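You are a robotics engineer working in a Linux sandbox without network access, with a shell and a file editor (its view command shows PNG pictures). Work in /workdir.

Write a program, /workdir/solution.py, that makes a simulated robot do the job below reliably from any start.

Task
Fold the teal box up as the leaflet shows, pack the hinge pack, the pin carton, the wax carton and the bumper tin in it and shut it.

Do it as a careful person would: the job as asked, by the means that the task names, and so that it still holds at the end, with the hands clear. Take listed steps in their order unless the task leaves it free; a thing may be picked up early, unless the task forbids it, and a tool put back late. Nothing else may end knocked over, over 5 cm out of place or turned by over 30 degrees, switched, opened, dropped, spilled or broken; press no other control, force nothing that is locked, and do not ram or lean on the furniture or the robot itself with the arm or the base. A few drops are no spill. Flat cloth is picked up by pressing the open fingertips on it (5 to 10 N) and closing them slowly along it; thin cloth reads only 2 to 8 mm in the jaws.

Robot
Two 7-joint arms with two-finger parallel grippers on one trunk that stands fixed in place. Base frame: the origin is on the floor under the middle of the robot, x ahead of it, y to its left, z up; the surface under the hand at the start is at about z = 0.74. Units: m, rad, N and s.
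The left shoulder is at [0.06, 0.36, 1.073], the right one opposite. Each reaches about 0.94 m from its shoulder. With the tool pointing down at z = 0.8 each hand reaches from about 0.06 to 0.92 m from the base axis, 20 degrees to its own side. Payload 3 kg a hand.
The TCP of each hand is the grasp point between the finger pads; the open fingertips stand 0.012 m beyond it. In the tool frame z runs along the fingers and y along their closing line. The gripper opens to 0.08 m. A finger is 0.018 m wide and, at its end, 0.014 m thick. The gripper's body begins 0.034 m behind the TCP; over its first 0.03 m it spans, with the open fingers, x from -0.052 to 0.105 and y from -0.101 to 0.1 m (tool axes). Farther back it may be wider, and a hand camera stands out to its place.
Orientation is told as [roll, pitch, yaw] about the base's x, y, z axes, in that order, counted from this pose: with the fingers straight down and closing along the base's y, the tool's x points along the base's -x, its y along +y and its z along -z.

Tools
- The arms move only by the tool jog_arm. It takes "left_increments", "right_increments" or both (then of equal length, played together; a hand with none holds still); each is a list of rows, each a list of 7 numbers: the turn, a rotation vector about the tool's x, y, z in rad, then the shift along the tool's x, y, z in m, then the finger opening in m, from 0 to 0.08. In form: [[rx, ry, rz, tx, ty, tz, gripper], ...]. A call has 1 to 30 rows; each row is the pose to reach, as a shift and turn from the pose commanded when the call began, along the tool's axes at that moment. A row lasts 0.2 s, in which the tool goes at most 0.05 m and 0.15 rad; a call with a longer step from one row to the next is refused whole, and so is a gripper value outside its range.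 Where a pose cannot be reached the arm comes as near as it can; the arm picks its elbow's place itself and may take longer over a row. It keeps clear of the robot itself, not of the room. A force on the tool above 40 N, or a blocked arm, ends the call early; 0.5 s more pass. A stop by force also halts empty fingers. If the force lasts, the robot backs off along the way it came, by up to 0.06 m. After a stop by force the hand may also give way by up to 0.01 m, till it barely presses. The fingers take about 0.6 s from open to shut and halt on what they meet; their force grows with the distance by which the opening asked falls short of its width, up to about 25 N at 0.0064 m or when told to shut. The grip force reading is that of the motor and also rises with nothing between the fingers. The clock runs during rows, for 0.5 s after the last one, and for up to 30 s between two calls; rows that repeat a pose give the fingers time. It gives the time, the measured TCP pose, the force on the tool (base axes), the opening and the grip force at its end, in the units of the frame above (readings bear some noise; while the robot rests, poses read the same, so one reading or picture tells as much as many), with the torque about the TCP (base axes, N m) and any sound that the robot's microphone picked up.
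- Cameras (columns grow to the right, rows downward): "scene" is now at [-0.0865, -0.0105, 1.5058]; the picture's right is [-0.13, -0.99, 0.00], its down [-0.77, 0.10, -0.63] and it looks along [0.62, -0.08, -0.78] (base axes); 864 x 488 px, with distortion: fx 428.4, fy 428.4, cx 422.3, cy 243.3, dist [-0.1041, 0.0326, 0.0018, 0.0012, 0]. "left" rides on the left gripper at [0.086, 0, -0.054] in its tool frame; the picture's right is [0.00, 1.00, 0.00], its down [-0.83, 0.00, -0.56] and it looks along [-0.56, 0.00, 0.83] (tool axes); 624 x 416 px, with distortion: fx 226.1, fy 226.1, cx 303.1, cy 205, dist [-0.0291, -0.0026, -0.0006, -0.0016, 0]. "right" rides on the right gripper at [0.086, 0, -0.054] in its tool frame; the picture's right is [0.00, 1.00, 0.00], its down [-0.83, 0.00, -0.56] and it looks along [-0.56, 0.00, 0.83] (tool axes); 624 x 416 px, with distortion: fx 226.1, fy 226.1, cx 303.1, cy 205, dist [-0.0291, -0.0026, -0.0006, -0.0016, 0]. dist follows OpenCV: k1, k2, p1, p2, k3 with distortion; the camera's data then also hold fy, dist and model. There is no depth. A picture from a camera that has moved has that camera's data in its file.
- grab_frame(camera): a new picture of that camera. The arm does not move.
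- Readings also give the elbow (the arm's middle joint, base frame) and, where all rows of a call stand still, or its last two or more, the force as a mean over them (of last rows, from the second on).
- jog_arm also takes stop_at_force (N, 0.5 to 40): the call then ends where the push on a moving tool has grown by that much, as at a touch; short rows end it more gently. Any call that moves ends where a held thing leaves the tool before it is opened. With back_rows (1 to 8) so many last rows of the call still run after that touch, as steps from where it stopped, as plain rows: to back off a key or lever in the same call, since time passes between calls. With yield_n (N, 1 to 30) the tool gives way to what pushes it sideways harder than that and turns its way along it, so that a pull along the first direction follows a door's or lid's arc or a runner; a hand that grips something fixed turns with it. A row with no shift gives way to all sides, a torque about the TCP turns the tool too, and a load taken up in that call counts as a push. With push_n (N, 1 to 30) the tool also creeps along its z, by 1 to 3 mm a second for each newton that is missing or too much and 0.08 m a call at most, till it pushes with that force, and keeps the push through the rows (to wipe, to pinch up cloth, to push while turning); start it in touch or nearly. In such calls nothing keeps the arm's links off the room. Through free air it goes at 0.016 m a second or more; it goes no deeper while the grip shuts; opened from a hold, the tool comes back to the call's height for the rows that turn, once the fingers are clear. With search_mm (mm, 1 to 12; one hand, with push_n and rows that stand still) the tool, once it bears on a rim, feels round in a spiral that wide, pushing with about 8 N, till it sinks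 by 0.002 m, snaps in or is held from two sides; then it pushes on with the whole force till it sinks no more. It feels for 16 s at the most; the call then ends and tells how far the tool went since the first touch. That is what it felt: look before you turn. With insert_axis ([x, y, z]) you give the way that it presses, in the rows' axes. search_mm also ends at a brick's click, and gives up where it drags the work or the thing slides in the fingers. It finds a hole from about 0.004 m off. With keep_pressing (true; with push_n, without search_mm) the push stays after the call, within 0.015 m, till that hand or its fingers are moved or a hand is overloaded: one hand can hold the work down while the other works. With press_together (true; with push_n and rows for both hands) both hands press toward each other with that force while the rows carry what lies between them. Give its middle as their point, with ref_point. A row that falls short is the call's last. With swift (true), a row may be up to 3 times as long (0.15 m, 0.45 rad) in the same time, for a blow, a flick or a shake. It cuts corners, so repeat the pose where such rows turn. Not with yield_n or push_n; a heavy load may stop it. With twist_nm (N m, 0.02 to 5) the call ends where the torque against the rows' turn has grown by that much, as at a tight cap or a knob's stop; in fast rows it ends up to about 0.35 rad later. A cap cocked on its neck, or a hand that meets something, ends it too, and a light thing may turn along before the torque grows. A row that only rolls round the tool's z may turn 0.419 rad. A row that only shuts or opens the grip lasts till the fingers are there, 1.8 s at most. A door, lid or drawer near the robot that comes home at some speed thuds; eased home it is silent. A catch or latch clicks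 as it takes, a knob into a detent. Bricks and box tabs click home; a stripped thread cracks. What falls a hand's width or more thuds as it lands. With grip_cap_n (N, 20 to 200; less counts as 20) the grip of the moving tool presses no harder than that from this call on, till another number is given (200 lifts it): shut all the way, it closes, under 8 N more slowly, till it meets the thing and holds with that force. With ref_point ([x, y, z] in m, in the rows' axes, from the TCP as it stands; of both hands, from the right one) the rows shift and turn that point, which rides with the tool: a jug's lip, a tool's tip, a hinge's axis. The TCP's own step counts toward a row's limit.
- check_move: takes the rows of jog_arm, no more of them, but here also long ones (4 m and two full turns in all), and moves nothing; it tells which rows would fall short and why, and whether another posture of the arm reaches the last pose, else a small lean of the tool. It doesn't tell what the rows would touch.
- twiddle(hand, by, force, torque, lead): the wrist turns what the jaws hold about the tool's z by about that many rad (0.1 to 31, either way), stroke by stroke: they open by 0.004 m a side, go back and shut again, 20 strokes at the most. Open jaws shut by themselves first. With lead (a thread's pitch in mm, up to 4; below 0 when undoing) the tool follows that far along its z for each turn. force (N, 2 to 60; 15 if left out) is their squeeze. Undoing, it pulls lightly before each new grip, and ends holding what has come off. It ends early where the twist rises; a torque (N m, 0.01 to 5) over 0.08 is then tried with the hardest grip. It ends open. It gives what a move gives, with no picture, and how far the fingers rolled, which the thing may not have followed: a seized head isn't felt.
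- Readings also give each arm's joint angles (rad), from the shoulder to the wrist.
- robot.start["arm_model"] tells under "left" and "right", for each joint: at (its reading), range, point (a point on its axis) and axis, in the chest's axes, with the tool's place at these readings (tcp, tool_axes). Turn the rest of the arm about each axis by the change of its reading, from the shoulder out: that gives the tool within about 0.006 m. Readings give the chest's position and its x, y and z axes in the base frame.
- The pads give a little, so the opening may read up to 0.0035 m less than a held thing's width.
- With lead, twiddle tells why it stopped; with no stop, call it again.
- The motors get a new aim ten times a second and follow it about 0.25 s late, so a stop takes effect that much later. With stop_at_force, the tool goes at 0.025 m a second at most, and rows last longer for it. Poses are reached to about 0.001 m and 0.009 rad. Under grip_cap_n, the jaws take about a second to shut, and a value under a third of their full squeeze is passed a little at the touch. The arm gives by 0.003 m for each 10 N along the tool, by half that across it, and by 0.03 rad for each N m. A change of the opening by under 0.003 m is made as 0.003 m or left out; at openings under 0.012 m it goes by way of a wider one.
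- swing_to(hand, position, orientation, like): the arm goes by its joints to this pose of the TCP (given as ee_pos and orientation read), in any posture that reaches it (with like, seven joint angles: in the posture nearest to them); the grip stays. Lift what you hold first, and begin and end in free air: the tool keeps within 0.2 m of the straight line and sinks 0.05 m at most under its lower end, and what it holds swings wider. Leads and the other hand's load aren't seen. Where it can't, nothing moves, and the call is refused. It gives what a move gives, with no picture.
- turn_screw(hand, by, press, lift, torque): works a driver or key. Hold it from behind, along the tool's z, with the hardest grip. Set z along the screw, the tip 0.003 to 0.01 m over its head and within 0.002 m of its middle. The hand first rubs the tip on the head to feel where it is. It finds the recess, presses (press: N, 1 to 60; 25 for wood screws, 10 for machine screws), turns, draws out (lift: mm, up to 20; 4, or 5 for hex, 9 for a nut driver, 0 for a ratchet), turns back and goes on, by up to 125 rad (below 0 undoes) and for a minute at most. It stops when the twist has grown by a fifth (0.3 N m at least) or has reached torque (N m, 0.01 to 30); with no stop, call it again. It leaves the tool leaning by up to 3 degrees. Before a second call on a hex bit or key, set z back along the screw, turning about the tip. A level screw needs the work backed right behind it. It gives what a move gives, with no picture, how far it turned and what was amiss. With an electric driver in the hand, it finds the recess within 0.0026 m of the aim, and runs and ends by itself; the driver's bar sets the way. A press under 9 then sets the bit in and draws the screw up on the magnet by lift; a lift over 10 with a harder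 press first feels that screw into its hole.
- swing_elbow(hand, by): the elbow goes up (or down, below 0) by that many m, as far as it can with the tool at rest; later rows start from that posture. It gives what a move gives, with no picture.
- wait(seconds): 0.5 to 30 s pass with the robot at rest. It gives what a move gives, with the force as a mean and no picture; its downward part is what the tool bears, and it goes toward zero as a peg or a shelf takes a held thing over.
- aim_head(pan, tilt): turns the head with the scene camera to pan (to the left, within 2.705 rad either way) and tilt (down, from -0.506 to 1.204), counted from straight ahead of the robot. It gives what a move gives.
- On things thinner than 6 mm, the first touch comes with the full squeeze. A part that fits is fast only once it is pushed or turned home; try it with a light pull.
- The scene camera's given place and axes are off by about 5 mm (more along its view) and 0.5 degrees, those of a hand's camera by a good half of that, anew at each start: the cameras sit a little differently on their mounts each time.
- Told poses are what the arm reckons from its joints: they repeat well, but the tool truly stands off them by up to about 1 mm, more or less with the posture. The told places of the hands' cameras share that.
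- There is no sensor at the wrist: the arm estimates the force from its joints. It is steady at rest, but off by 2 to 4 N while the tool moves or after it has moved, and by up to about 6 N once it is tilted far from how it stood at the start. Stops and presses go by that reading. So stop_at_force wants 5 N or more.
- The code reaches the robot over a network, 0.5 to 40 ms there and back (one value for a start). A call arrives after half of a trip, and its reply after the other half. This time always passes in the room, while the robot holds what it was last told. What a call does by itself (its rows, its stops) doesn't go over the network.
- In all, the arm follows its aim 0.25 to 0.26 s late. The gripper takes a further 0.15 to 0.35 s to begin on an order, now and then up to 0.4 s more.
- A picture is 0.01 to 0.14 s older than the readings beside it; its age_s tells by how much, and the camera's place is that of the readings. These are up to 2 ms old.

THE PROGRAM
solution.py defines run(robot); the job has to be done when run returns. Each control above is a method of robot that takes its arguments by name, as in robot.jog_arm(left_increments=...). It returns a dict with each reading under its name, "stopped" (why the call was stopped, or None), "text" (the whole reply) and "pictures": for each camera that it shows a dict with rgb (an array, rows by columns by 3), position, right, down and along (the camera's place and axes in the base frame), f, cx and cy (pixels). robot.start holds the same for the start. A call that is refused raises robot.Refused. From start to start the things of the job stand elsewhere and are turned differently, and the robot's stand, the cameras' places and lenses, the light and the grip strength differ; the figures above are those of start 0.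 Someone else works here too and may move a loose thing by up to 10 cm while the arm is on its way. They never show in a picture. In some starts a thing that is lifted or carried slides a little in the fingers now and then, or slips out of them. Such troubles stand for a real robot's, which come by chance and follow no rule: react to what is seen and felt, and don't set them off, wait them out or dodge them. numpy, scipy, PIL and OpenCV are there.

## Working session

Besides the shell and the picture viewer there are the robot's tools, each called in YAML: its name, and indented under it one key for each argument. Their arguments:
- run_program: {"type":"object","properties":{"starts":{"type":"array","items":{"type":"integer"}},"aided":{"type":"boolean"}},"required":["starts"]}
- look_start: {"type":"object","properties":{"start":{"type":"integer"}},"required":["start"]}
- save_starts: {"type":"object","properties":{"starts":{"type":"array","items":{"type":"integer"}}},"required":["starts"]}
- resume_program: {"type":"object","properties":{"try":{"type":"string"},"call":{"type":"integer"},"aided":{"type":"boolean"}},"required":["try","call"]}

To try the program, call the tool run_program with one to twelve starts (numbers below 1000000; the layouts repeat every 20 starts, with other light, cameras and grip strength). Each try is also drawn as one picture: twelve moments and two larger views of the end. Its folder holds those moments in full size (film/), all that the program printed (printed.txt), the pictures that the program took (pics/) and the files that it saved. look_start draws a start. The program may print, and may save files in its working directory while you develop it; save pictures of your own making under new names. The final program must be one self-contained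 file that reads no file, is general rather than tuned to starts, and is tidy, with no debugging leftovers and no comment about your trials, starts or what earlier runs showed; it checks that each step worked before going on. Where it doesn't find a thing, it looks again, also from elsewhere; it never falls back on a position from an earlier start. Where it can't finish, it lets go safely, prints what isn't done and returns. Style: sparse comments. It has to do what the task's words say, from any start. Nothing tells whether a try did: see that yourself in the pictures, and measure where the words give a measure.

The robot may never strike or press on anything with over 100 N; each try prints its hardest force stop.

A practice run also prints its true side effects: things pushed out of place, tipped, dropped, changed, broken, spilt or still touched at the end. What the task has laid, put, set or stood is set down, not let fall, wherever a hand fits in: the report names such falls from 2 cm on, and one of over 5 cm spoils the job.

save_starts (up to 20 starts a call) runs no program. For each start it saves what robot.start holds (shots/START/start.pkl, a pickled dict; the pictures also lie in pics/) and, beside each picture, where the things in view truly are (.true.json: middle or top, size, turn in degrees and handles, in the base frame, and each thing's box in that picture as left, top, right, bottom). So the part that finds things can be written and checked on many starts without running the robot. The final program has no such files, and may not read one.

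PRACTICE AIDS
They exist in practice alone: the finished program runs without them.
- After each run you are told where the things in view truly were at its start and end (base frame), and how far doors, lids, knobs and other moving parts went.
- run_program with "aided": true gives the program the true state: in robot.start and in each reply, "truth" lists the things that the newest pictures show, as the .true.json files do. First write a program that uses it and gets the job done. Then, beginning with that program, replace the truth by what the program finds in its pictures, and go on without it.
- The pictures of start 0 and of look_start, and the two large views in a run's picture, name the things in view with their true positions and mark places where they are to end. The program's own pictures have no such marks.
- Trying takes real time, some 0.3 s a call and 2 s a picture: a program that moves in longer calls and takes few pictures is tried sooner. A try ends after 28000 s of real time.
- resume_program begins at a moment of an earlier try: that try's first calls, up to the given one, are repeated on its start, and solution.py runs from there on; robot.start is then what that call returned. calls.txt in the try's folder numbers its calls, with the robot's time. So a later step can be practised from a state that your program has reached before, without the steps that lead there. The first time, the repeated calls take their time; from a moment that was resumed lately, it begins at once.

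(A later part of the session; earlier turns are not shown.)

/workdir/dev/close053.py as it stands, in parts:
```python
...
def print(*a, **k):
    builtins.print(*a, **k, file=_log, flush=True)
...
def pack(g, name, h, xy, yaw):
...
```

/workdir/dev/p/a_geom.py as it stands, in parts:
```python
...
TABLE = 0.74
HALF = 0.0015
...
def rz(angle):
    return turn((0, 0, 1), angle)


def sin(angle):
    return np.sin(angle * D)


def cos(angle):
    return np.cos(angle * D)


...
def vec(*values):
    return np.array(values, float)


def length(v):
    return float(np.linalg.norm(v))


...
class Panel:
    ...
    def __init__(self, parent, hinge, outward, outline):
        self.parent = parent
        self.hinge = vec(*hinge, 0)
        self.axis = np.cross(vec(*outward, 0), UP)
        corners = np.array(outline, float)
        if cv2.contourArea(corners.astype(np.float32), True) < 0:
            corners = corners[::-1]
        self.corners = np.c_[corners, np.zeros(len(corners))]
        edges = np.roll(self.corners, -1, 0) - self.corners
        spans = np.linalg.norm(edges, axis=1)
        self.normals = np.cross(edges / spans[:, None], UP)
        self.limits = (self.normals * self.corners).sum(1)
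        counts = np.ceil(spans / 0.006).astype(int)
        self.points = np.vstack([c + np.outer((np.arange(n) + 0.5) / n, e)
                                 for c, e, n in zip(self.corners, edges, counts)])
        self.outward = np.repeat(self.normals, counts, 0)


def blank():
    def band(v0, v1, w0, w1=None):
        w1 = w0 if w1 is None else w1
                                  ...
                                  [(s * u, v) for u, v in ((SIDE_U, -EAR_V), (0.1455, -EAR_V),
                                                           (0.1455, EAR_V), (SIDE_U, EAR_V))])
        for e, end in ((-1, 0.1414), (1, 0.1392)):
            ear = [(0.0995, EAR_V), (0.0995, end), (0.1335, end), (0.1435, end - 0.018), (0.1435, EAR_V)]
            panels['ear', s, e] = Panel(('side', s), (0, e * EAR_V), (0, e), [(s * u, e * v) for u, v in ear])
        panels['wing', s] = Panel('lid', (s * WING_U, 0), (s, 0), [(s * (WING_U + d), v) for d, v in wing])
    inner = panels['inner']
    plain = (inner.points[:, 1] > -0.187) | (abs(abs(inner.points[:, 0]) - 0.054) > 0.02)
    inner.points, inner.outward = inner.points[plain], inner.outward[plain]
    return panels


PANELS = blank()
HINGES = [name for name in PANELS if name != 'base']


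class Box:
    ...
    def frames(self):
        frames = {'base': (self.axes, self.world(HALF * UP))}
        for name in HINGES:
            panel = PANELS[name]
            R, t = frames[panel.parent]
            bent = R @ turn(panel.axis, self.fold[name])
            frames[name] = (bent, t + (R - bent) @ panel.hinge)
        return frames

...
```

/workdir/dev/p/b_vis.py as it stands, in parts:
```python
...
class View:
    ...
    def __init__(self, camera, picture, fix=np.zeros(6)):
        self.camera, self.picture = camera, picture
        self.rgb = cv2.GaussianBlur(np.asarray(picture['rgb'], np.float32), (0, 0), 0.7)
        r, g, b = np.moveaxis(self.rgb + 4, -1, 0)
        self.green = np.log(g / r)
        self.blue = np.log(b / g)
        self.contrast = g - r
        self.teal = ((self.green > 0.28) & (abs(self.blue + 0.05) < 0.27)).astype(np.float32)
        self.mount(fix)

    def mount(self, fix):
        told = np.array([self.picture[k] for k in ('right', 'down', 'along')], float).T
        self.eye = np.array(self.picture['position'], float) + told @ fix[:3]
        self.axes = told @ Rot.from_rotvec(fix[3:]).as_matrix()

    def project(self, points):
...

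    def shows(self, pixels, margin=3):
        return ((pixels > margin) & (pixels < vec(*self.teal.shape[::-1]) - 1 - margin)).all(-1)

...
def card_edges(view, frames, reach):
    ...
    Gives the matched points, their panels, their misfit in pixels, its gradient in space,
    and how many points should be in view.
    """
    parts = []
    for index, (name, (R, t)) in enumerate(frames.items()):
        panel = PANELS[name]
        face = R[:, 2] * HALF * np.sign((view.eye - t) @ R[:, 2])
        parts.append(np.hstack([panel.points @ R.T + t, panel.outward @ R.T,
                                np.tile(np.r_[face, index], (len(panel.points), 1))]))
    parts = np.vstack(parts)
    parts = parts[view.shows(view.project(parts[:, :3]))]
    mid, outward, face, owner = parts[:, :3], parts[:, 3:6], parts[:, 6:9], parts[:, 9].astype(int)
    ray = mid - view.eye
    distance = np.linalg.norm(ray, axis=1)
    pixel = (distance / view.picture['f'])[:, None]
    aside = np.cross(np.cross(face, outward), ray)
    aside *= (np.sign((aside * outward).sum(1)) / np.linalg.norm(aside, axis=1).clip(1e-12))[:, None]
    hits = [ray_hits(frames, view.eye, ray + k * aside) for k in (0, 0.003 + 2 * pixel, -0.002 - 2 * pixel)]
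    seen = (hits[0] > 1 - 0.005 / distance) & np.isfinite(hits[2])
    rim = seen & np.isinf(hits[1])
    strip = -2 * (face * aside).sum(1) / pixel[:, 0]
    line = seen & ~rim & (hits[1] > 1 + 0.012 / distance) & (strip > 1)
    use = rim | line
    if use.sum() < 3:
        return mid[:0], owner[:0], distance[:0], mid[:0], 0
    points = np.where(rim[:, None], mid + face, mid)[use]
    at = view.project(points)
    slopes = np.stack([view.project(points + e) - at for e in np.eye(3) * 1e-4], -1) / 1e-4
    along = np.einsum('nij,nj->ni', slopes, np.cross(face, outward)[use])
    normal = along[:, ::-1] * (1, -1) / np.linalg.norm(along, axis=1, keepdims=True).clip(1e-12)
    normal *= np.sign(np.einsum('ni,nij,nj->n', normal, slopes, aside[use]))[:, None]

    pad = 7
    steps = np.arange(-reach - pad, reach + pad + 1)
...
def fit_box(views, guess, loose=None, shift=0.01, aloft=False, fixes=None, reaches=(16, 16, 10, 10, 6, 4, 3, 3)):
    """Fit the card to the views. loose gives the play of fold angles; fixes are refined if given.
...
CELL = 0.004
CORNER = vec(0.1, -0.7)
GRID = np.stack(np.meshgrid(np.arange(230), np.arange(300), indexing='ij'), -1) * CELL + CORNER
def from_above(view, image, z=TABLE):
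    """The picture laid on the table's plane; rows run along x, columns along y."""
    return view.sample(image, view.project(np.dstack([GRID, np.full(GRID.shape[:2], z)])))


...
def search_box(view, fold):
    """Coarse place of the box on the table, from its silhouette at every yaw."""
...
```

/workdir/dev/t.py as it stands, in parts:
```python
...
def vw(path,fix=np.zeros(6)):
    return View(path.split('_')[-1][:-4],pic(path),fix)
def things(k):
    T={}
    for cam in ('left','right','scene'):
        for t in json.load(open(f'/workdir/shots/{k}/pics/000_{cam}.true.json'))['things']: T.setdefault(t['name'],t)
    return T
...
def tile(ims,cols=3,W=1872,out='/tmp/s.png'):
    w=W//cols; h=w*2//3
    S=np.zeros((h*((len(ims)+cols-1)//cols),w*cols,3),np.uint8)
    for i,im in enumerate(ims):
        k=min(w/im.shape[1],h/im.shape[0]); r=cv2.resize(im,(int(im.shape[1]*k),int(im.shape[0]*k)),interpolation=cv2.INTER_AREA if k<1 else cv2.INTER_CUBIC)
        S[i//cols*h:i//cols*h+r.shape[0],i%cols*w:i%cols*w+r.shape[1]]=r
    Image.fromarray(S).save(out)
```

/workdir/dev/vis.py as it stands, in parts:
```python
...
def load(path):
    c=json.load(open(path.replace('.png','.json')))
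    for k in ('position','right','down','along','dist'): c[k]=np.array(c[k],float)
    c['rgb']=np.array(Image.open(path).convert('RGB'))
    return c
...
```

View /tmp/s.png

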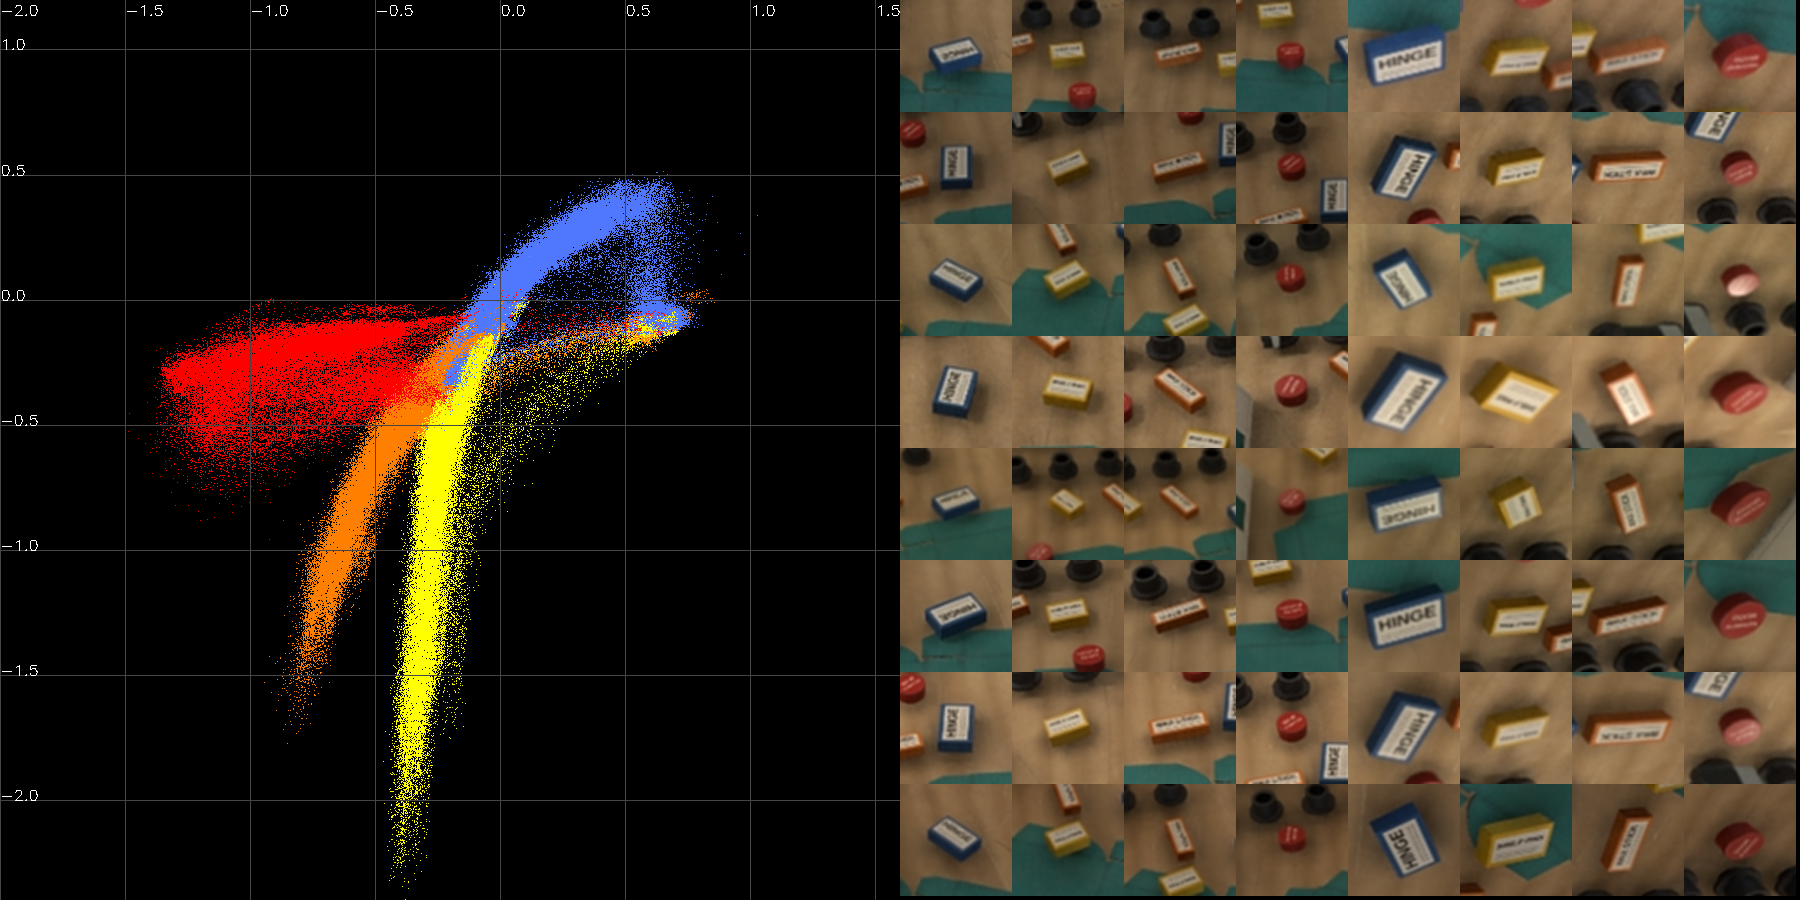

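```bash
cd /workdir; python - <<'E'
s=open('dev/p/a_geom.py').read()
s=s.replace("""    inner.points, inner.outward = inner.points[plain], inner.outward[plain]
    return panels
""","""    inner.points, inner.outward = inner.points[plain], inner.outward[plain]
    for name, panel in panels.items():
        beyond = panel.points + 0.0005 * panel.outward
        joined = [p for key, p in panels.items() if key == panel.parent or p.parent == name]
        panel.creased = np.any([p.holds(beyond) for p in joined], 0)
    return panels
""")
s=s.replace("""        self.outward = np.repeat(self.normals, counts, 0)
""","""        self.outward = np.repeat(self.normals, counts, 0)

    def holds(self, points, margin=0.0):
        return (points @ self.normals.T < self.limits + margin).all(1)
""")
open('dev/p/a_geom.py','w').write(s)
s=open('dev/p/b_vis.py').read()
s=s.replace("""        panel = PANELS[name]
        inside = ((start + k[:, None] * way) @ panel.normals.T < panel.limits + 0.0005).all(1) & (k > 0)
""","""        inside = PANELS[name].holds(start + k[:, None] * way, 0.0005) & (k > 0)
""")
s=s.replace("""np.tile(np.r_[face, index], (len(panel.points), 1))]))""","""np.tile(np.r_[face, index], (len(panel.points), 1)), panel.creased[:, None]]))""")
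s=s.replace("""    mid, outward, face, owner = parts[:, :3], parts[:, 3:6], parts[:, 6:9], parts[:, 9].astype(int)
""","""    mid, outward, face = parts[:, :3], parts[:, 3:6], parts[:, 6:9]
    owner, creased = parts[:, 9].astype(int), parts[:, 10] > 0
""")
s=s.replace("line = seen & ~rim & (","line = seen & ~rim & ~creased & (")
s=s.replace("points = np.where(rim[:, None], mid + face, mid)[use]","points = (mid + rim[:, None] * np.where(creased[:, None], HALF * aside, face))[use]")
s=s.replace("""        self.mount(fix)

""","""        wood = (abs(self.green + 0.2) < 0.2) & (abs(self.blue + 0.38) < 0.17)
        self.wood = [np.median(c[wood]) for c in (self.green, self.blue)] if wood.mean() > 0.02 else (-0.21, -0.36)
        self.mount(fix)

""",1)
s=s.replace("""    def shows(self""","""    def on_plane(self, pixel, z):
        c = self.picture
        lens = np.array([[c['f'], 0, c['cx']], [0, c.get('fy', c['f']), c['cy']], [0, 0, 1]])
        x, y = cv2.undistortPoints(vec(*pixel).reshape(1, 1, 2), lens, vec(*c.get('dist', np.zeros(5))))[0, 0]
        ray = self.axes @ (x, y, 1)
        return self.eye + ray * (z - self.eye[2]) / min(ray[2], -1e-3)

    def shows(self""")
s+='''

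class Thing:
    """One of the things to pack. Its hue is the direction from the wood's colour in the chroma plane."""

    def __init__(self, name, size, hues, vivid, slot, round_=False):
        self.name, self.size, self.hues, self.vivid, self.slot = name, vec(*size), hues, vivid, slot
        self.round = round_
        if round_:
            ring = [(cos(a), sin(a)) for a in range(0, 360, 15)]
        else:
            ring = [(-1, -1), (1, -1), (1, 1), (-1, 1)]
        self.shape = np.array([(x / 2, y / 2, z) for x, y in ring for z in (0, 1)]) * self.size

    def corners(self, place):
        return self.shape @ rz(place[2]).T + (place[0], place[1], TABLE)

    def blobs(self, view):
        """Outlines of the patches of this thing's colour, each with its white label."""
        a, b = view.green - view.wood[0], view.blue - view.wood[1]
        hue, chroma = np.arctan2(b, a) / D % 360, np.hypot(a, b)
        chroma = chroma * ((hue > self.hues[0]) & (hue < self.hues[1]) & (view.rgb.max(2) > 22))
        mask = cv2.morphologyEx((chroma > self.vivid - 0.22).astype(np.uint8), cv2.MORPH_CLOSE, np.ones((3, 3)))
        _, labels = cv2.connectedComponents(mask)
        sizes = np.bincount(labels[chroma > self.vivid], minlength=1)
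        for index in np.flatnonzero(sizes[1:] >= 6) + 1:
            patch = labels == index
            pixels = np.argwhere(patch)[:, ::-1]
            middle = view.on_plane(pixels.mean(0), TABLE + self.size[2] / 2)
            radius = self.size[0] * view.picture['f'] / length(middle - view.eye)
            left, top = np.maximum(pixels.mean(0) - radius, 0).astype(int)
            right, bottom = (pixels.mean(0) + radius + 1).astype(int)
            near = np.s_[top:bottom, left:right]
            light = view.rgb[near][..., 2]
            label = (light > 1.4 * np.median(light)) & (np.hypot(a[near] - 0.1, b[near] - 0.2) < 0.3)
            count, parts = cv2.connectedComponents(label.astype(np.uint8))
            hull = cv2.fillConvexPoly(np.zeros(patch.shape, np.uint8), cv2.convexHull(pixels), 1)[near]
            for part in range(1, count):
                if hull[parts == part].mean() > 0.3:
                    patch[near] |= parts == part
            yield middle, cv2.convexHull(np.argwhere(patch)[:, ::-1].copy())[:, 0]

    def find(self, view, wanted):
        """Best (x, y, yaw) among the places that wanted() accepts, and its misfit in metres."""
        ways = np.array([(cos(a), sin(a)) for a in range(0, 360, 15)]).T
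        best = (None, np.inf)
        for middle, hull in self.blobs(view):
            if not wanted(middle):
                continue
            scale = length(middle - view.eye) / view.picture['f']
            extent = (hull @ ways).max(0) + 0.3

            def misfit(x):
                place = (middle[0] + x[0] / 1000, middle[1] + x[1] / 1000, x[2])
                return ((view.project(self.corners(place)) @ ways).max(0) - extent) * scale * 1000

            for yaw in (0,) if self.round else (0, 45, 90, 135):
                fit = least_squares(misfit, (0, 0, yaw), loss='soft_l1', f_scale=1.5, diff_step=None, max_nfev=25)
                error = np.sqrt(np.mean(fit.fun ** 2)) / 1000
                if error < best[1]:
                    best = (vec(*(middle[:2] + fit.x[:2] / 1000), fit.x[2]), error)
        return best


THINGS = [
    Thing('hinge pack', (0.072, 0.046, 0.021), (33, 70), 0.85, (0.03, 0.038)),
    Thing('bumper tin', (0.044, 0.044, 0.020), (140, 206), 0.5, (-0.034, 0.048), round_=True),
    Thing('pin carton', (0.056, 0.038, 0.020), (251, 300), 0.45, (0.036, -0.04)),
    Thing('wax carton', (0.078, 0.028, 0.018), (210, 249), 0.45, (-0.04, -0.028)),
]


def bare_wood(view):
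    """For each cell of the grid, whether the picture shows wood there."""
    a, b = (cv2.GaussianBlur(c, (0, 0), 1.0) - w for c, w in zip((view.green, view.blue), view.wood))
    return from_above(view, ((abs(a) < 0.14) & (abs(b) < 0.13)).astype(np.float32)) > 0.5


def table_edges(view, box):
    """x of the table's near edge and y of its right edge."""
    shade = np.log(from_above(view, view.rgb.sum(2)) + 10)
    warmth = -from_above(view, view.blue)
    known = from_above(view, 1 - view.teal) > 0.99
    known = cv2.erode(known.astype(np.uint8), np.ones((5, 5))) > 0
    x, y = GRID[:, 0, 0], GRID[0, :, 1]

    def strongest(rise, valid, along, low, high):
        profile = np.array([np.median(r[v]) if v.sum() > 8 else 0 for r, v in zip(rise, valid)])
        profile = profile * ((along > low) & (along < high))
        k = int(np.argmax(profile))
        around = np.maximum(profile[k - 2:k + 3], 0)
        return float(around @ along[k - 2:k + 3] / around.sum()) if profile[k] > 0.03 else None

    rise = np.gradient(0.5 * shade + warmth, axis=1)
    rows = (x > box.origin[0] - 0.05) & (x < box.origin[0] + 0.4)
    right = strongest(rise[rows].T, known[rows].T, y, box.origin[1] - 0.45, box.origin[1])
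    if right is None:
        return None, None
    cols = (y > right + 0.02) & (y < right + 0.55)
    near = strongest(np.gradient(shade, axis=0)[:, cols], known[:, cols], x, 0.12, box.origin[0])
    return near, right
'''
open('dev/p/b_vis.py','w').write(s)
E
cat > /tmp/t5.py <<'E'
exec(open('/workdir/dev/t.py').read())
E={}; ims=[]; t0=time.time()
for k in range(40):
    T=things(k)
    V=[vw(f'shots/{k}/pics/000_{c}.png') for c in ('scene','left','right')]
    fx={c:np.zeros(6) for c in ('scene','left','right')}
    b=fit_box(V,fit_box(V[:1],search_box(V[0],{})),fixes=fx)
    x0,y0=table_edges(V[0],b)
    print(k,np.round([x0,y0],3),end=' | ' if k%4<3 else '\n')
    if k<20:
        im=from_above(V[0],V[0].rgb).astype(np.uint8); im[~bare_wood(V[0])]//=3; im=im.copy()
        im[int((x0-CORNER[0])/CELL+.5),::3]=255; im[::3,int((y0-CORNER[1])/CELL+.5)]=255
        ims.append(im[::-1,::-1])
    for v in V:
        vis={t['name'] for t in json.load(open(f'shots/{k}/pics/000_{v.camera}.true.json'))['things'] if 'box' in t}
        for th in THINGS:
            p,e=th.find(v,lambda m:x0<m[0]<0.95 and y0<m[1]<y0+0.65)
            if th.name not in T: continue
            t=T[th.name]
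            d=None if p is None else np.r_[(p[:2]-t['centre'][:2])*1000,0 if th.round else (p[2]-t['yaw']+90)%180-90]
            E.setdefault((th.name,v.camera=='scene'),[]).append((k,v.camera,th.name in vis,d,e*1000))
print(time.time()-t0)
for key,L in E.items():
    good=np.array([np.r_[d,e] for k,c,s,d,e in L if d is not None and e<4])
    print(key,len(good),'/',sum(l[2] for l in L),'mean',good.mean(0).round(1),'sd',good.std(0).round(1),'max',abs(good).max(0).round(1))
    print('    ',[(k,c[0],None if d is None else d.round().tolist(),round(float(e),1)) for k,c,s,d,e in L if (s and (d is None or e>=4))][:10])
Image.fromarray(np.vstack([np.hstack(ims[i:i+5]) for i in range(0,20,5)])).save('/tmp/s.png')
E
python /tmp/t5.py
```

```text
0 [ 0.163 -0.34 ] | 1 [ 0.161 -0.336] | 2 [ 0.164 -0.34 ] | 3 [ 0.167 -0.339]
4 [ 0.161 -0.437] | 5 [ 0.165 -0.388] | 6 [ 0.309 -0.389] | 7 [ 0.308 -0.384]
8 [ 0.162 -0.34 ] | 9 [ 0.163 -0.438] | 10 [ 0.161 -0.443] | 11 [ 0.165 -0.341]
12 [ 0.162 -0.44 ] | 13 [ 0.208 -0.439] | 14 [ 0.166 -0.337] | 15 [ 0.162 -0.492]
16 [ 0.162 -0.341] | 17 [ 0.16  -0.443] | 18 [ 0.165 -0.339] | 19 [ 0.164 -0.339]
20 [ 0.165 -0.339] | 21 [ 0.163 -0.34 ] | 22 [ 0.166 -0.34 ] | 23 [ 0.161 -0.337]
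24 [ 0.164 -0.442] | 25 [ 0.164 -0.388] | 26 [ 0.166 -0.389] | 27 [ 0.309 -0.388]
28 [ 0.162 -0.338] | 29 [ 0.164 -0.437] | 30 [ 0.163 -0.441] | 31 [ 0.168 -0.341]
32 [ 0.164 -0.437] | 33 [ 0.168 -0.441] | 34 [ 0.309 -0.339] | 35 [ 0.162 -0.492]
36 [ 0.164 -0.336] | 37 [ 0.162 -0.444] | 38 [ 0.17 -0.34] | 39 [ 0.165 -0.336]
33.55225086212158
('hinge pack', True) 2 / 40 mean [ 4.2 -1.   2.   2.9] sd [2.2 2.6 2.  0.2] max [6.3 3.6 4.  3.1]
     [(0, 's', [-8.0, -2.0, 90.0], 16.3), (1, 's', [-4.0, 3.0, -1.0], 4.1), (2, 's', [5.0, 1.0, -11.0], 4.0), (3, 's', [-4.0, -0.0, -71.0], 14.2), (5, 's', [4.0, -0.0, -1.0], 5.6), (6, 's', [4.0, -2.0, 9.0], 5.8), (7, 's', [-1.0, 4.0, -11.0], 11.6), (8, 's', [-2.0, -10.0, 58.0], 17.7), (9, 's', [1.0, 1.0, -10.0], 4.8), (10, 's', [-5.0, -3.0, 45.0], 12.8)]
('bumper tin', True) 39 / 40 mean [ 1.1 -0.7  0.   1.1] sd [2.1 1.9 0.  0.4] max [7.1 3.6 0.  2.6]
     [(12, 's', [0.0, -4.0, 0.0], 5.4)]
('pin carton', True) 38 / 40 mean [-0.2 -0.4  2.1  2.1] sd [2.7 2.  4.7 0.8] max [ 8.5  4.7 14.3  3.9]
     [(25, 's', [-10.0, -3.0, 36.0], 7.3), (27, 's', [-10.0, -2.0, 70.0], 7.2)]
('wax carton', True) 34 / 40 mean [-0.1 -0.9  0.5  2.4] sd [2.7 2.1 3.1 0.6] max [ 6.5  4.3 10.5  3.8]
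     [(6, 's', [-11.0, -3.0, -2.0], 24.0), (12, 's', [-4.0, -3.0, -2.0], 16.0), (14, 's', [-3.0, 1.0, 3.0], 20.2), (26, 's', [5.0, -3.0, -4.0], 28.4), (27, 's', [-3.0, 0.0, 1.0], 6.2), (35, 's', [-4.0, -4.0, -5.0], 5.7)]
('hinge pack', False) 14 / 79 mean [ 1.5 -0.1 -0.4  3.3] sd [3.  3.6 2.4 0.8] max [8.6 7.3 6.8 4. ]
     [(0, 'r', [1.0, 1.0, -6.0], 5.9), (2, 'l', [-1.0, 4.0, -30.0], 11.3), (2, 'r', [3.0, 2.0, -3.0], 4.2), (3, 'l', [6.0, -5.0, 10.0], 5.9), (3, 'r', [-2.0, -5.0, 33.0], 16.0), (5, 'r', [4.0, 2.0, 6.0], 5.5), (6, 'l', [5.0, -2.0, 5.0], 31.6), (6, 'r', [1.0, -3.0, 10.0], 4.9), (7, 'l', [9.0, 19.0, 32.0], 29.6), (7, 'r', [-4.0, -3.0, 55.0], 15.2)]
('bumper tin', False) 74 / 79 mean [ 0.5 -0.6  0.   1.4] sd [2.1 2.2 0.  0.7] max [6.6 6.3 0.  3.6]
     [(14, 'r', None, inf), (23, 'r', [-3.0, 1.0, 0.0], 12.8), (24, 'r', [-1.0, -6.0, 0.0], 7.8), (25, 'l', [-1.0, 2.0, 0.0], 8.4), (33, 'r', [4.0, -5.0, 0.0], 9.1)]
('pin carton', False) 77 / 79 mean [ 0.2 -0.6 -0.3  1.6] sd [2.5 2.4 2.5 0.8] max [ 7.1  5.5 11.4  3.8]
     [(24, 'r', [-4.0, -9.0, -35.0], 11.5), (26, 'r', [-4.0, -5.0, -6.0], 13.7)]
('wax carton', False) 70 / 79 mean [ 0.1 -0.8  0.   2.2] sd [2.4 2.4 2.3 0.8] max [7.3 6.5 7.1 3.9]
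     [(2, 'r', [-0.0, 4.0, 4.0], 4.6), (3, 'r', [10.0, -11.0, -18.0], 32.0), (7, 'r', [-5.0, 3.0, 7.0], 6.9), (8, 'r', [-5.0, -12.0, 28.0], 9.6), (13, 'r', [0.0, -6.0, -6.0], 27.2), (20, 'l', [4.0, -2.0, 1.0], 6.3), (27, 'l', [-1.0, 0.0, -0.0], 4.1), (27, 'r', [-5.0, -4.0, 11.0], 6.8), (31, 'r', [0.0, -5.0, 6.0], 6.4)]
```

View /tmp/s.png

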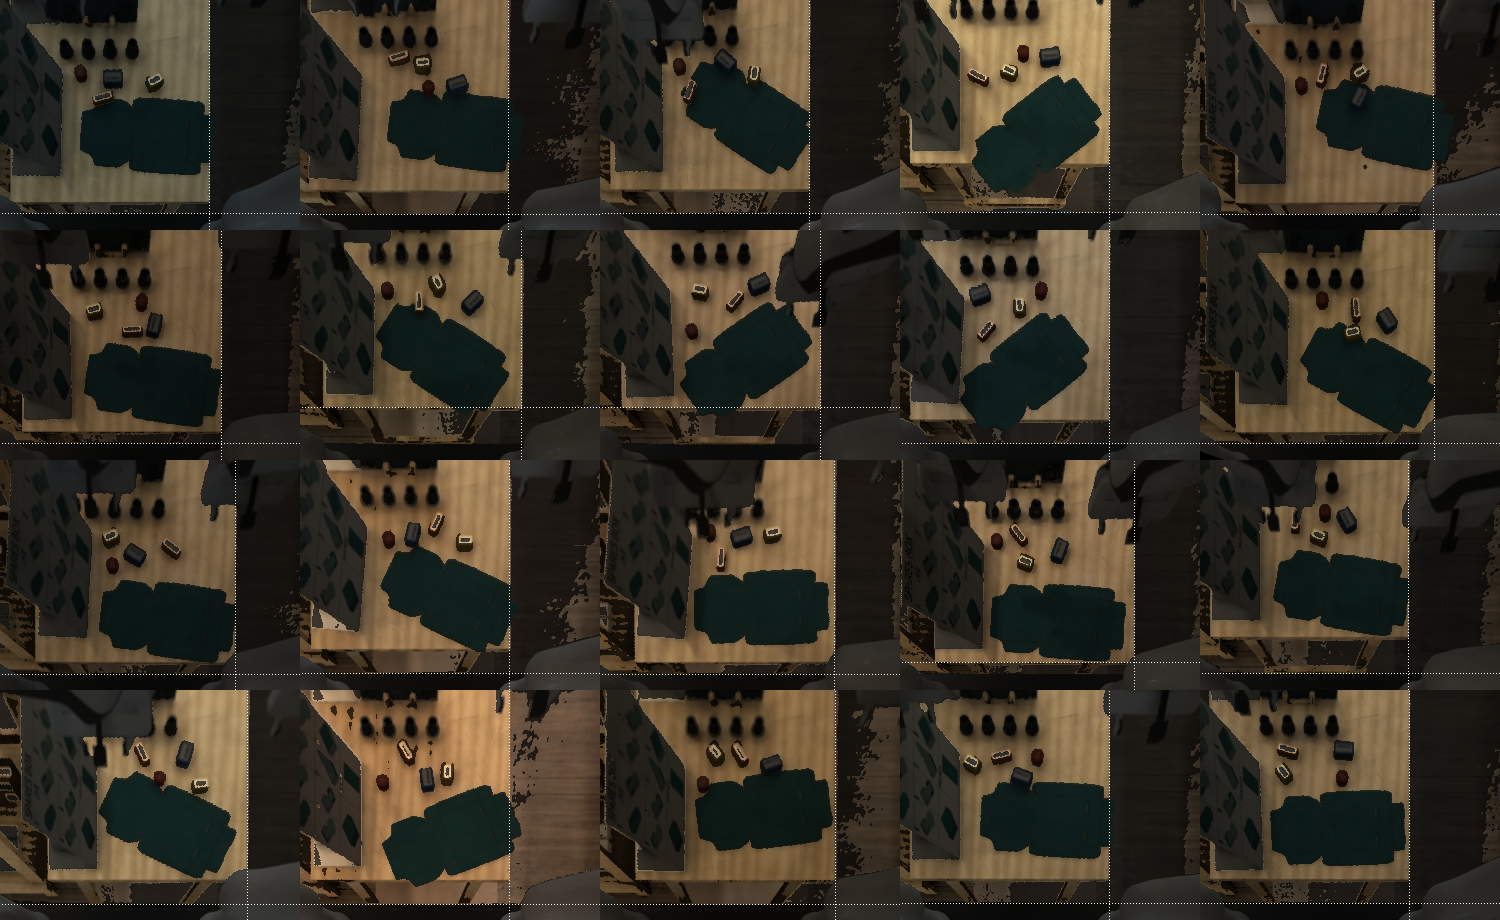

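```bash
cd /workdir; python - <<'E'
s=open('dev/p/b_vis.py').read()
s=s.replace("""        wood = (abs(self.green + 0.2) < 0.2) & (abs(self.blue + 0.38) < 0.17)
        self.wood = [np.median(c[wood]) for c in (self.green, self.blue)] if wood.mean() > 0.02 else (-0.21, -0.36)
        self.mount(fix)
""","""        self.mount(fix)
        a, b = (from_above(self, c)[75:190, 90:230] for c in (self.green, self.blue))
        wood = (abs(a + 0.2) < 0.22) & (abs(b + 0.4) < 0.2)
        self.wood = (np.median(a[wood]), np.median(b[wood])) if wood.sum() > 300 else (-0.21, -0.36)
""")
a=s.index("            radius = self.size[0]"); b=s.index("            yield middle")
s=s[:a]+"""            scale = view.picture['f'] / length(middle - view.eye)
            left, top = np.maximum(pixels.mean(0) - 1.1 * self.size[0] * scale, 0).astype(int)
            right, bottom = (pixels.mean(0) + 1.1 * self.size[0] * scale + 1).astype(int)
            near = np.s_[top:bottom, left:right]
            light = view.rgb[near][..., 2]
            white = (light > 1.35 * np.median(light)) & (np.hypot(a[near] - 0.12, b[near] - 0.22) < 0.33)
            count, parts, stats, _ = cv2.connectedComponentsWithStats(white.astype(np.uint8))
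            beside = grow(patch[near], 1.5)
            for part in range(1, count):
                label = parts == part
                small = stats[part, cv2.CC_STAT_AREA] < 1.2 * self.size[0] * self.size[1] * scale ** 2
                rim = grow(label, 1) & ~label
                if small and not self.round and beside[rim].mean() > 0.2:
                    patch[near] |= grow(label, 0.002 * scale)
"""+s[b:]
s=s.replace("class Thing:","""def grow(mask, cells):
    return cv2.distanceTransform((mask == 0).astype(np.uint8), cv2.DIST_L2, 5) <= cells


class Thing:""")
s=s.replace("(33, 70), 0.85","(33, 70), 0.8").replace(", diff_step=None","")
s=s.replace("""    near = strongest(np.gradient(shade, axis=0)[:, cols], known[:, cols], x, 0.12, box.origin[0])
""","""    rise = np.gradient(shade, axis=0) * np.roll(~grow(~bare_wood(view), 2), -5, 0)
    near = strongest(rise[:, cols], known[:, cols], x, 0.12, box.origin[0])
""")
open('dev/p/b_vis.py','w').write(s)
E
python /tmp/t5.py
```

```text
0 [ 0.21 -0.34] | 1 [ 0.254 -0.336] | 2 [ 0.26 -0.34] | 3 [ 0.362 -0.339]
4 [ 0.161 -0.437] | 5 [ 0.212 -0.388] | 6 [ 0.309 -0.389] | 7 [ 0.308 -0.384]
8 [ 0.259 -0.34 ] | 9 [ 0.21  -0.438] | 10 [ 0.209 -0.443] | 11 [ 0.262 -0.341]
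12 [ 0.21 -0.44] | 13 [ 0.209 -0.439] | 14 [ 0.31  -0.337] | 15 [ 0.259 -0.492]
16 [ 0.162 -0.341] | 17 [ 0.257 -0.443] | 18 [ 0.262 -0.339] | 19 [ 0.261 -0.339]
20 [ 0.212 -0.339] | 21 [ 0.259 -0.34 ] | 22 [ 0.263 -0.34 ] | 23 [ 0.355 -0.337]
24 [ 0.211 -0.442] | 25 [ 0.21  -0.388] | 26 [ 0.308 -0.389] | 27 [ 0.309 -0.388]
28 [ 0.259 -0.338] | 29 [ 0.211 -0.437] | 30 [ 0.21  -0.441] | 31 [ 0.264 -0.341]
32 [ 0.211 -0.437] | 33 [ 0.217 -0.441] | 34 [ 0.309 -0.339] | 35 [ 0.259 -0.492]
36 [ 0.261 -0.336] | 37 [ 0.259 -0.444] | 38 [ 0.266 -0.34 ] | 39 [ 0.262 -0.336]
37.45580577850342
('hinge pack', True) 5 / 40 mean [2.3 1.3 2.5 3.1] sd [3.2 2.9 3.6 0.5] max [6.3 5.3 7.8 4. ]
     [(0, 's', [5.0, -1.0, -6.0], 5.0), (3, 's', [4.0, -2.0, 14.0], 6.4), (5, 's', [5.0, -0.0, -1.0], 5.1), (6, 's', [3.0, -2.0, 8.0], 5.3), (7, 's', [0.0, 3.0, 16.0], 5.9), (8, 's', [6.0, 4.0, 6.0], 4.3), (9, 's', [1.0, 1.0, -10.0], 4.7), (10, 's', [4.0, -2.0, -0.0], 4.7), (11, 's', [5.0, -2.0, 5.0], 4.9), (12, 's', [4.0, -2.0, 14.0], 6.3)]
('bumper tin', True) 39 / 40 mean [ 1.1 -0.7  0.   1.2] sd [2.1 1.9 0.  0.4] max [7.1 3.8 0.  2.4]
     [(12, 's', [1.0, -4.0, 0.0], 5.4)]
('pin carton', True) 40 / 40 mean [-0.5 -0.4  1.1  2.2] sd [2.6 2.  6.  0.7] max [ 8.5  4.7 16.   3.9]
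     []
('wax carton', True) 36 / 40 mean [-0.2 -0.9  0.2  2.4] sd [2.6 2.1 2.3 0.7] max [5.8 4.3 7.  3.8]
     [(6, 's', [-3.0, -3.0, -3.0], 26.1), (14, 's', [-1.0, 2.0, 4.0], 6.1), (26, 's', [7.0, -2.0, -3.0], 28.9), (35, 's', [-3.0, -4.0, -4.0], 4.9)]
('hinge pack', False) 41 / 79 mean [ 2.5 -1.  -0.2  3.1] sd [2.7 3.3 3.1 0.7] max [9.5 7.5 7.2 4. ]
     [(0, 'r', [1.0, 1.0, -5.0], 4.8), (3, 'l', [5.0, -5.0, 8.0], 5.0), (3, 'r', [5.0, -1.0, -9.0], 4.9), (5, 'l', [2.0, -1.0, -7.0], 10.7), (5, 'r', [4.0, 2.0, 3.0], 4.7), (6, 'l', [2.0, -4.0, 4.0], 4.6), (7, 'l', [1.0, 1.0, 6.0], 4.4), (7, 'r', [5.0, 6.0, 2.0], 4.5), (8, 'r', [1.0, -2.0, -0.0], 5.8), (9, 'l', [-2.0, 8.0, 16.0], 18.4)]
('bumper tin', False) 69 / 79 mean [ 0.4 -0.6  0.   1.4] sd [2.  2.2 0.  0.7] max [6.5 6.3 0.  3.8]
     [(6, 'r', [1.0, -3.0, 0.0], 5.5), (9, 'r', [-3.0, 0.0, 0.0], 6.3), (14, 'r', None, inf), (19, 'l', [-1.0, -0.0, 0.0], 5.4), (23, 'r', [-3.0, 1.0, 0.0], 12.8), (24, 'r', [-1.0, -6.0, 0.0], 7.3), (25, 'l', [-1.0, 2.0, 0.0], 9.1), (33, 'r', [4.0, -5.0, 0.0], 9.1), (34, 'l', [0.0, -1.0, 0.0], 4.9), (38, 'r', [5.0, 1.0, 0.0], 4.7)]
('pin carton', False) 74 / 79 mean [ 0.3 -0.7 -0.4  1.6] sd [2.5 2.4 2.2 0.8] max [7.2 5.5 7.8 3.7]
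     [(0, 'l', [-2.0, -0.0, 1.0], 7.7), (11, 'l', [0.0, -2.0, -1.0], 6.9), (26, 'r', [5.0, -0.0, -6.0], 5.0), (28, 'l', [-2.0, 2.0, -2.0], 6.6), (36, 'l', [1.0, 3.0, 2.0], 7.8)]
('wax carton', False) 73 / 79 mean [ 0.2 -0.9  0.4  2.2] sd [2.4 2.3 2.5 0.8] max [7.6 6.3 7.1 3.7]
     [(0, 'r', [1.0, 1.0, -2.0], 8.3), (2, 'r', [0.0, 3.0, -5.0], 8.3), (3, 'r', [10.0, -10.0, -18.0], 32.3), (8, 'r', [-5.0, -12.0, 28.0], 9.8), (13, 'r', [0.0, -5.0, -6.0], 27.3), (28, 'r', [-4.0, -8.0, 28.0], 7.8)]
```

```bash
cd /workdir; cat > /tmp/t6.py <<'E'
exec(open('/workdir/dev/t.py').read())
ims=[]
for k,c,i in [(0,'scene',0),(3,'scene',0),(7,'scene',0),(12,'scene',0),(0,'right',0),(5,'left',0),(9,'left',0),(8,'right',0),(6,'scene',3),(26,'scene',3),(3,'right',3),(13,'right',3),(8,'right',3),(23,'right',1),(25,'left',1),(0,'left',2),(36,'left',2),(14,'right',1)]:
    v=vw(f'shots/{k}/pics/000_{c}.png'); th=THINGS[i]; t=things(k)[th.name]
    m=v.project(np.array(t['centre'])).astype(int); S=4
    im=cv2.resize(v.picture['rgb'],None,fx=S,fy=S,interpolation=cv2.INTER_CUBIC)
    for mid,h in th.blobs(v): cv2.polylines(im,[((h+0.5)*S).astype(np.int32)],True,(0,255,0))
    ims.append(cv2.getRectSubPix(im,(300,300),(float(m[0]*S),float(m[1]*S))))
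Image.fromarray(np.vstack([np.hstack(ims[i:i+6]) for i in range(0,18,6)])).save('/tmp/s.png')
E
python /tmp/t6.py
```

```text
(no output)
```

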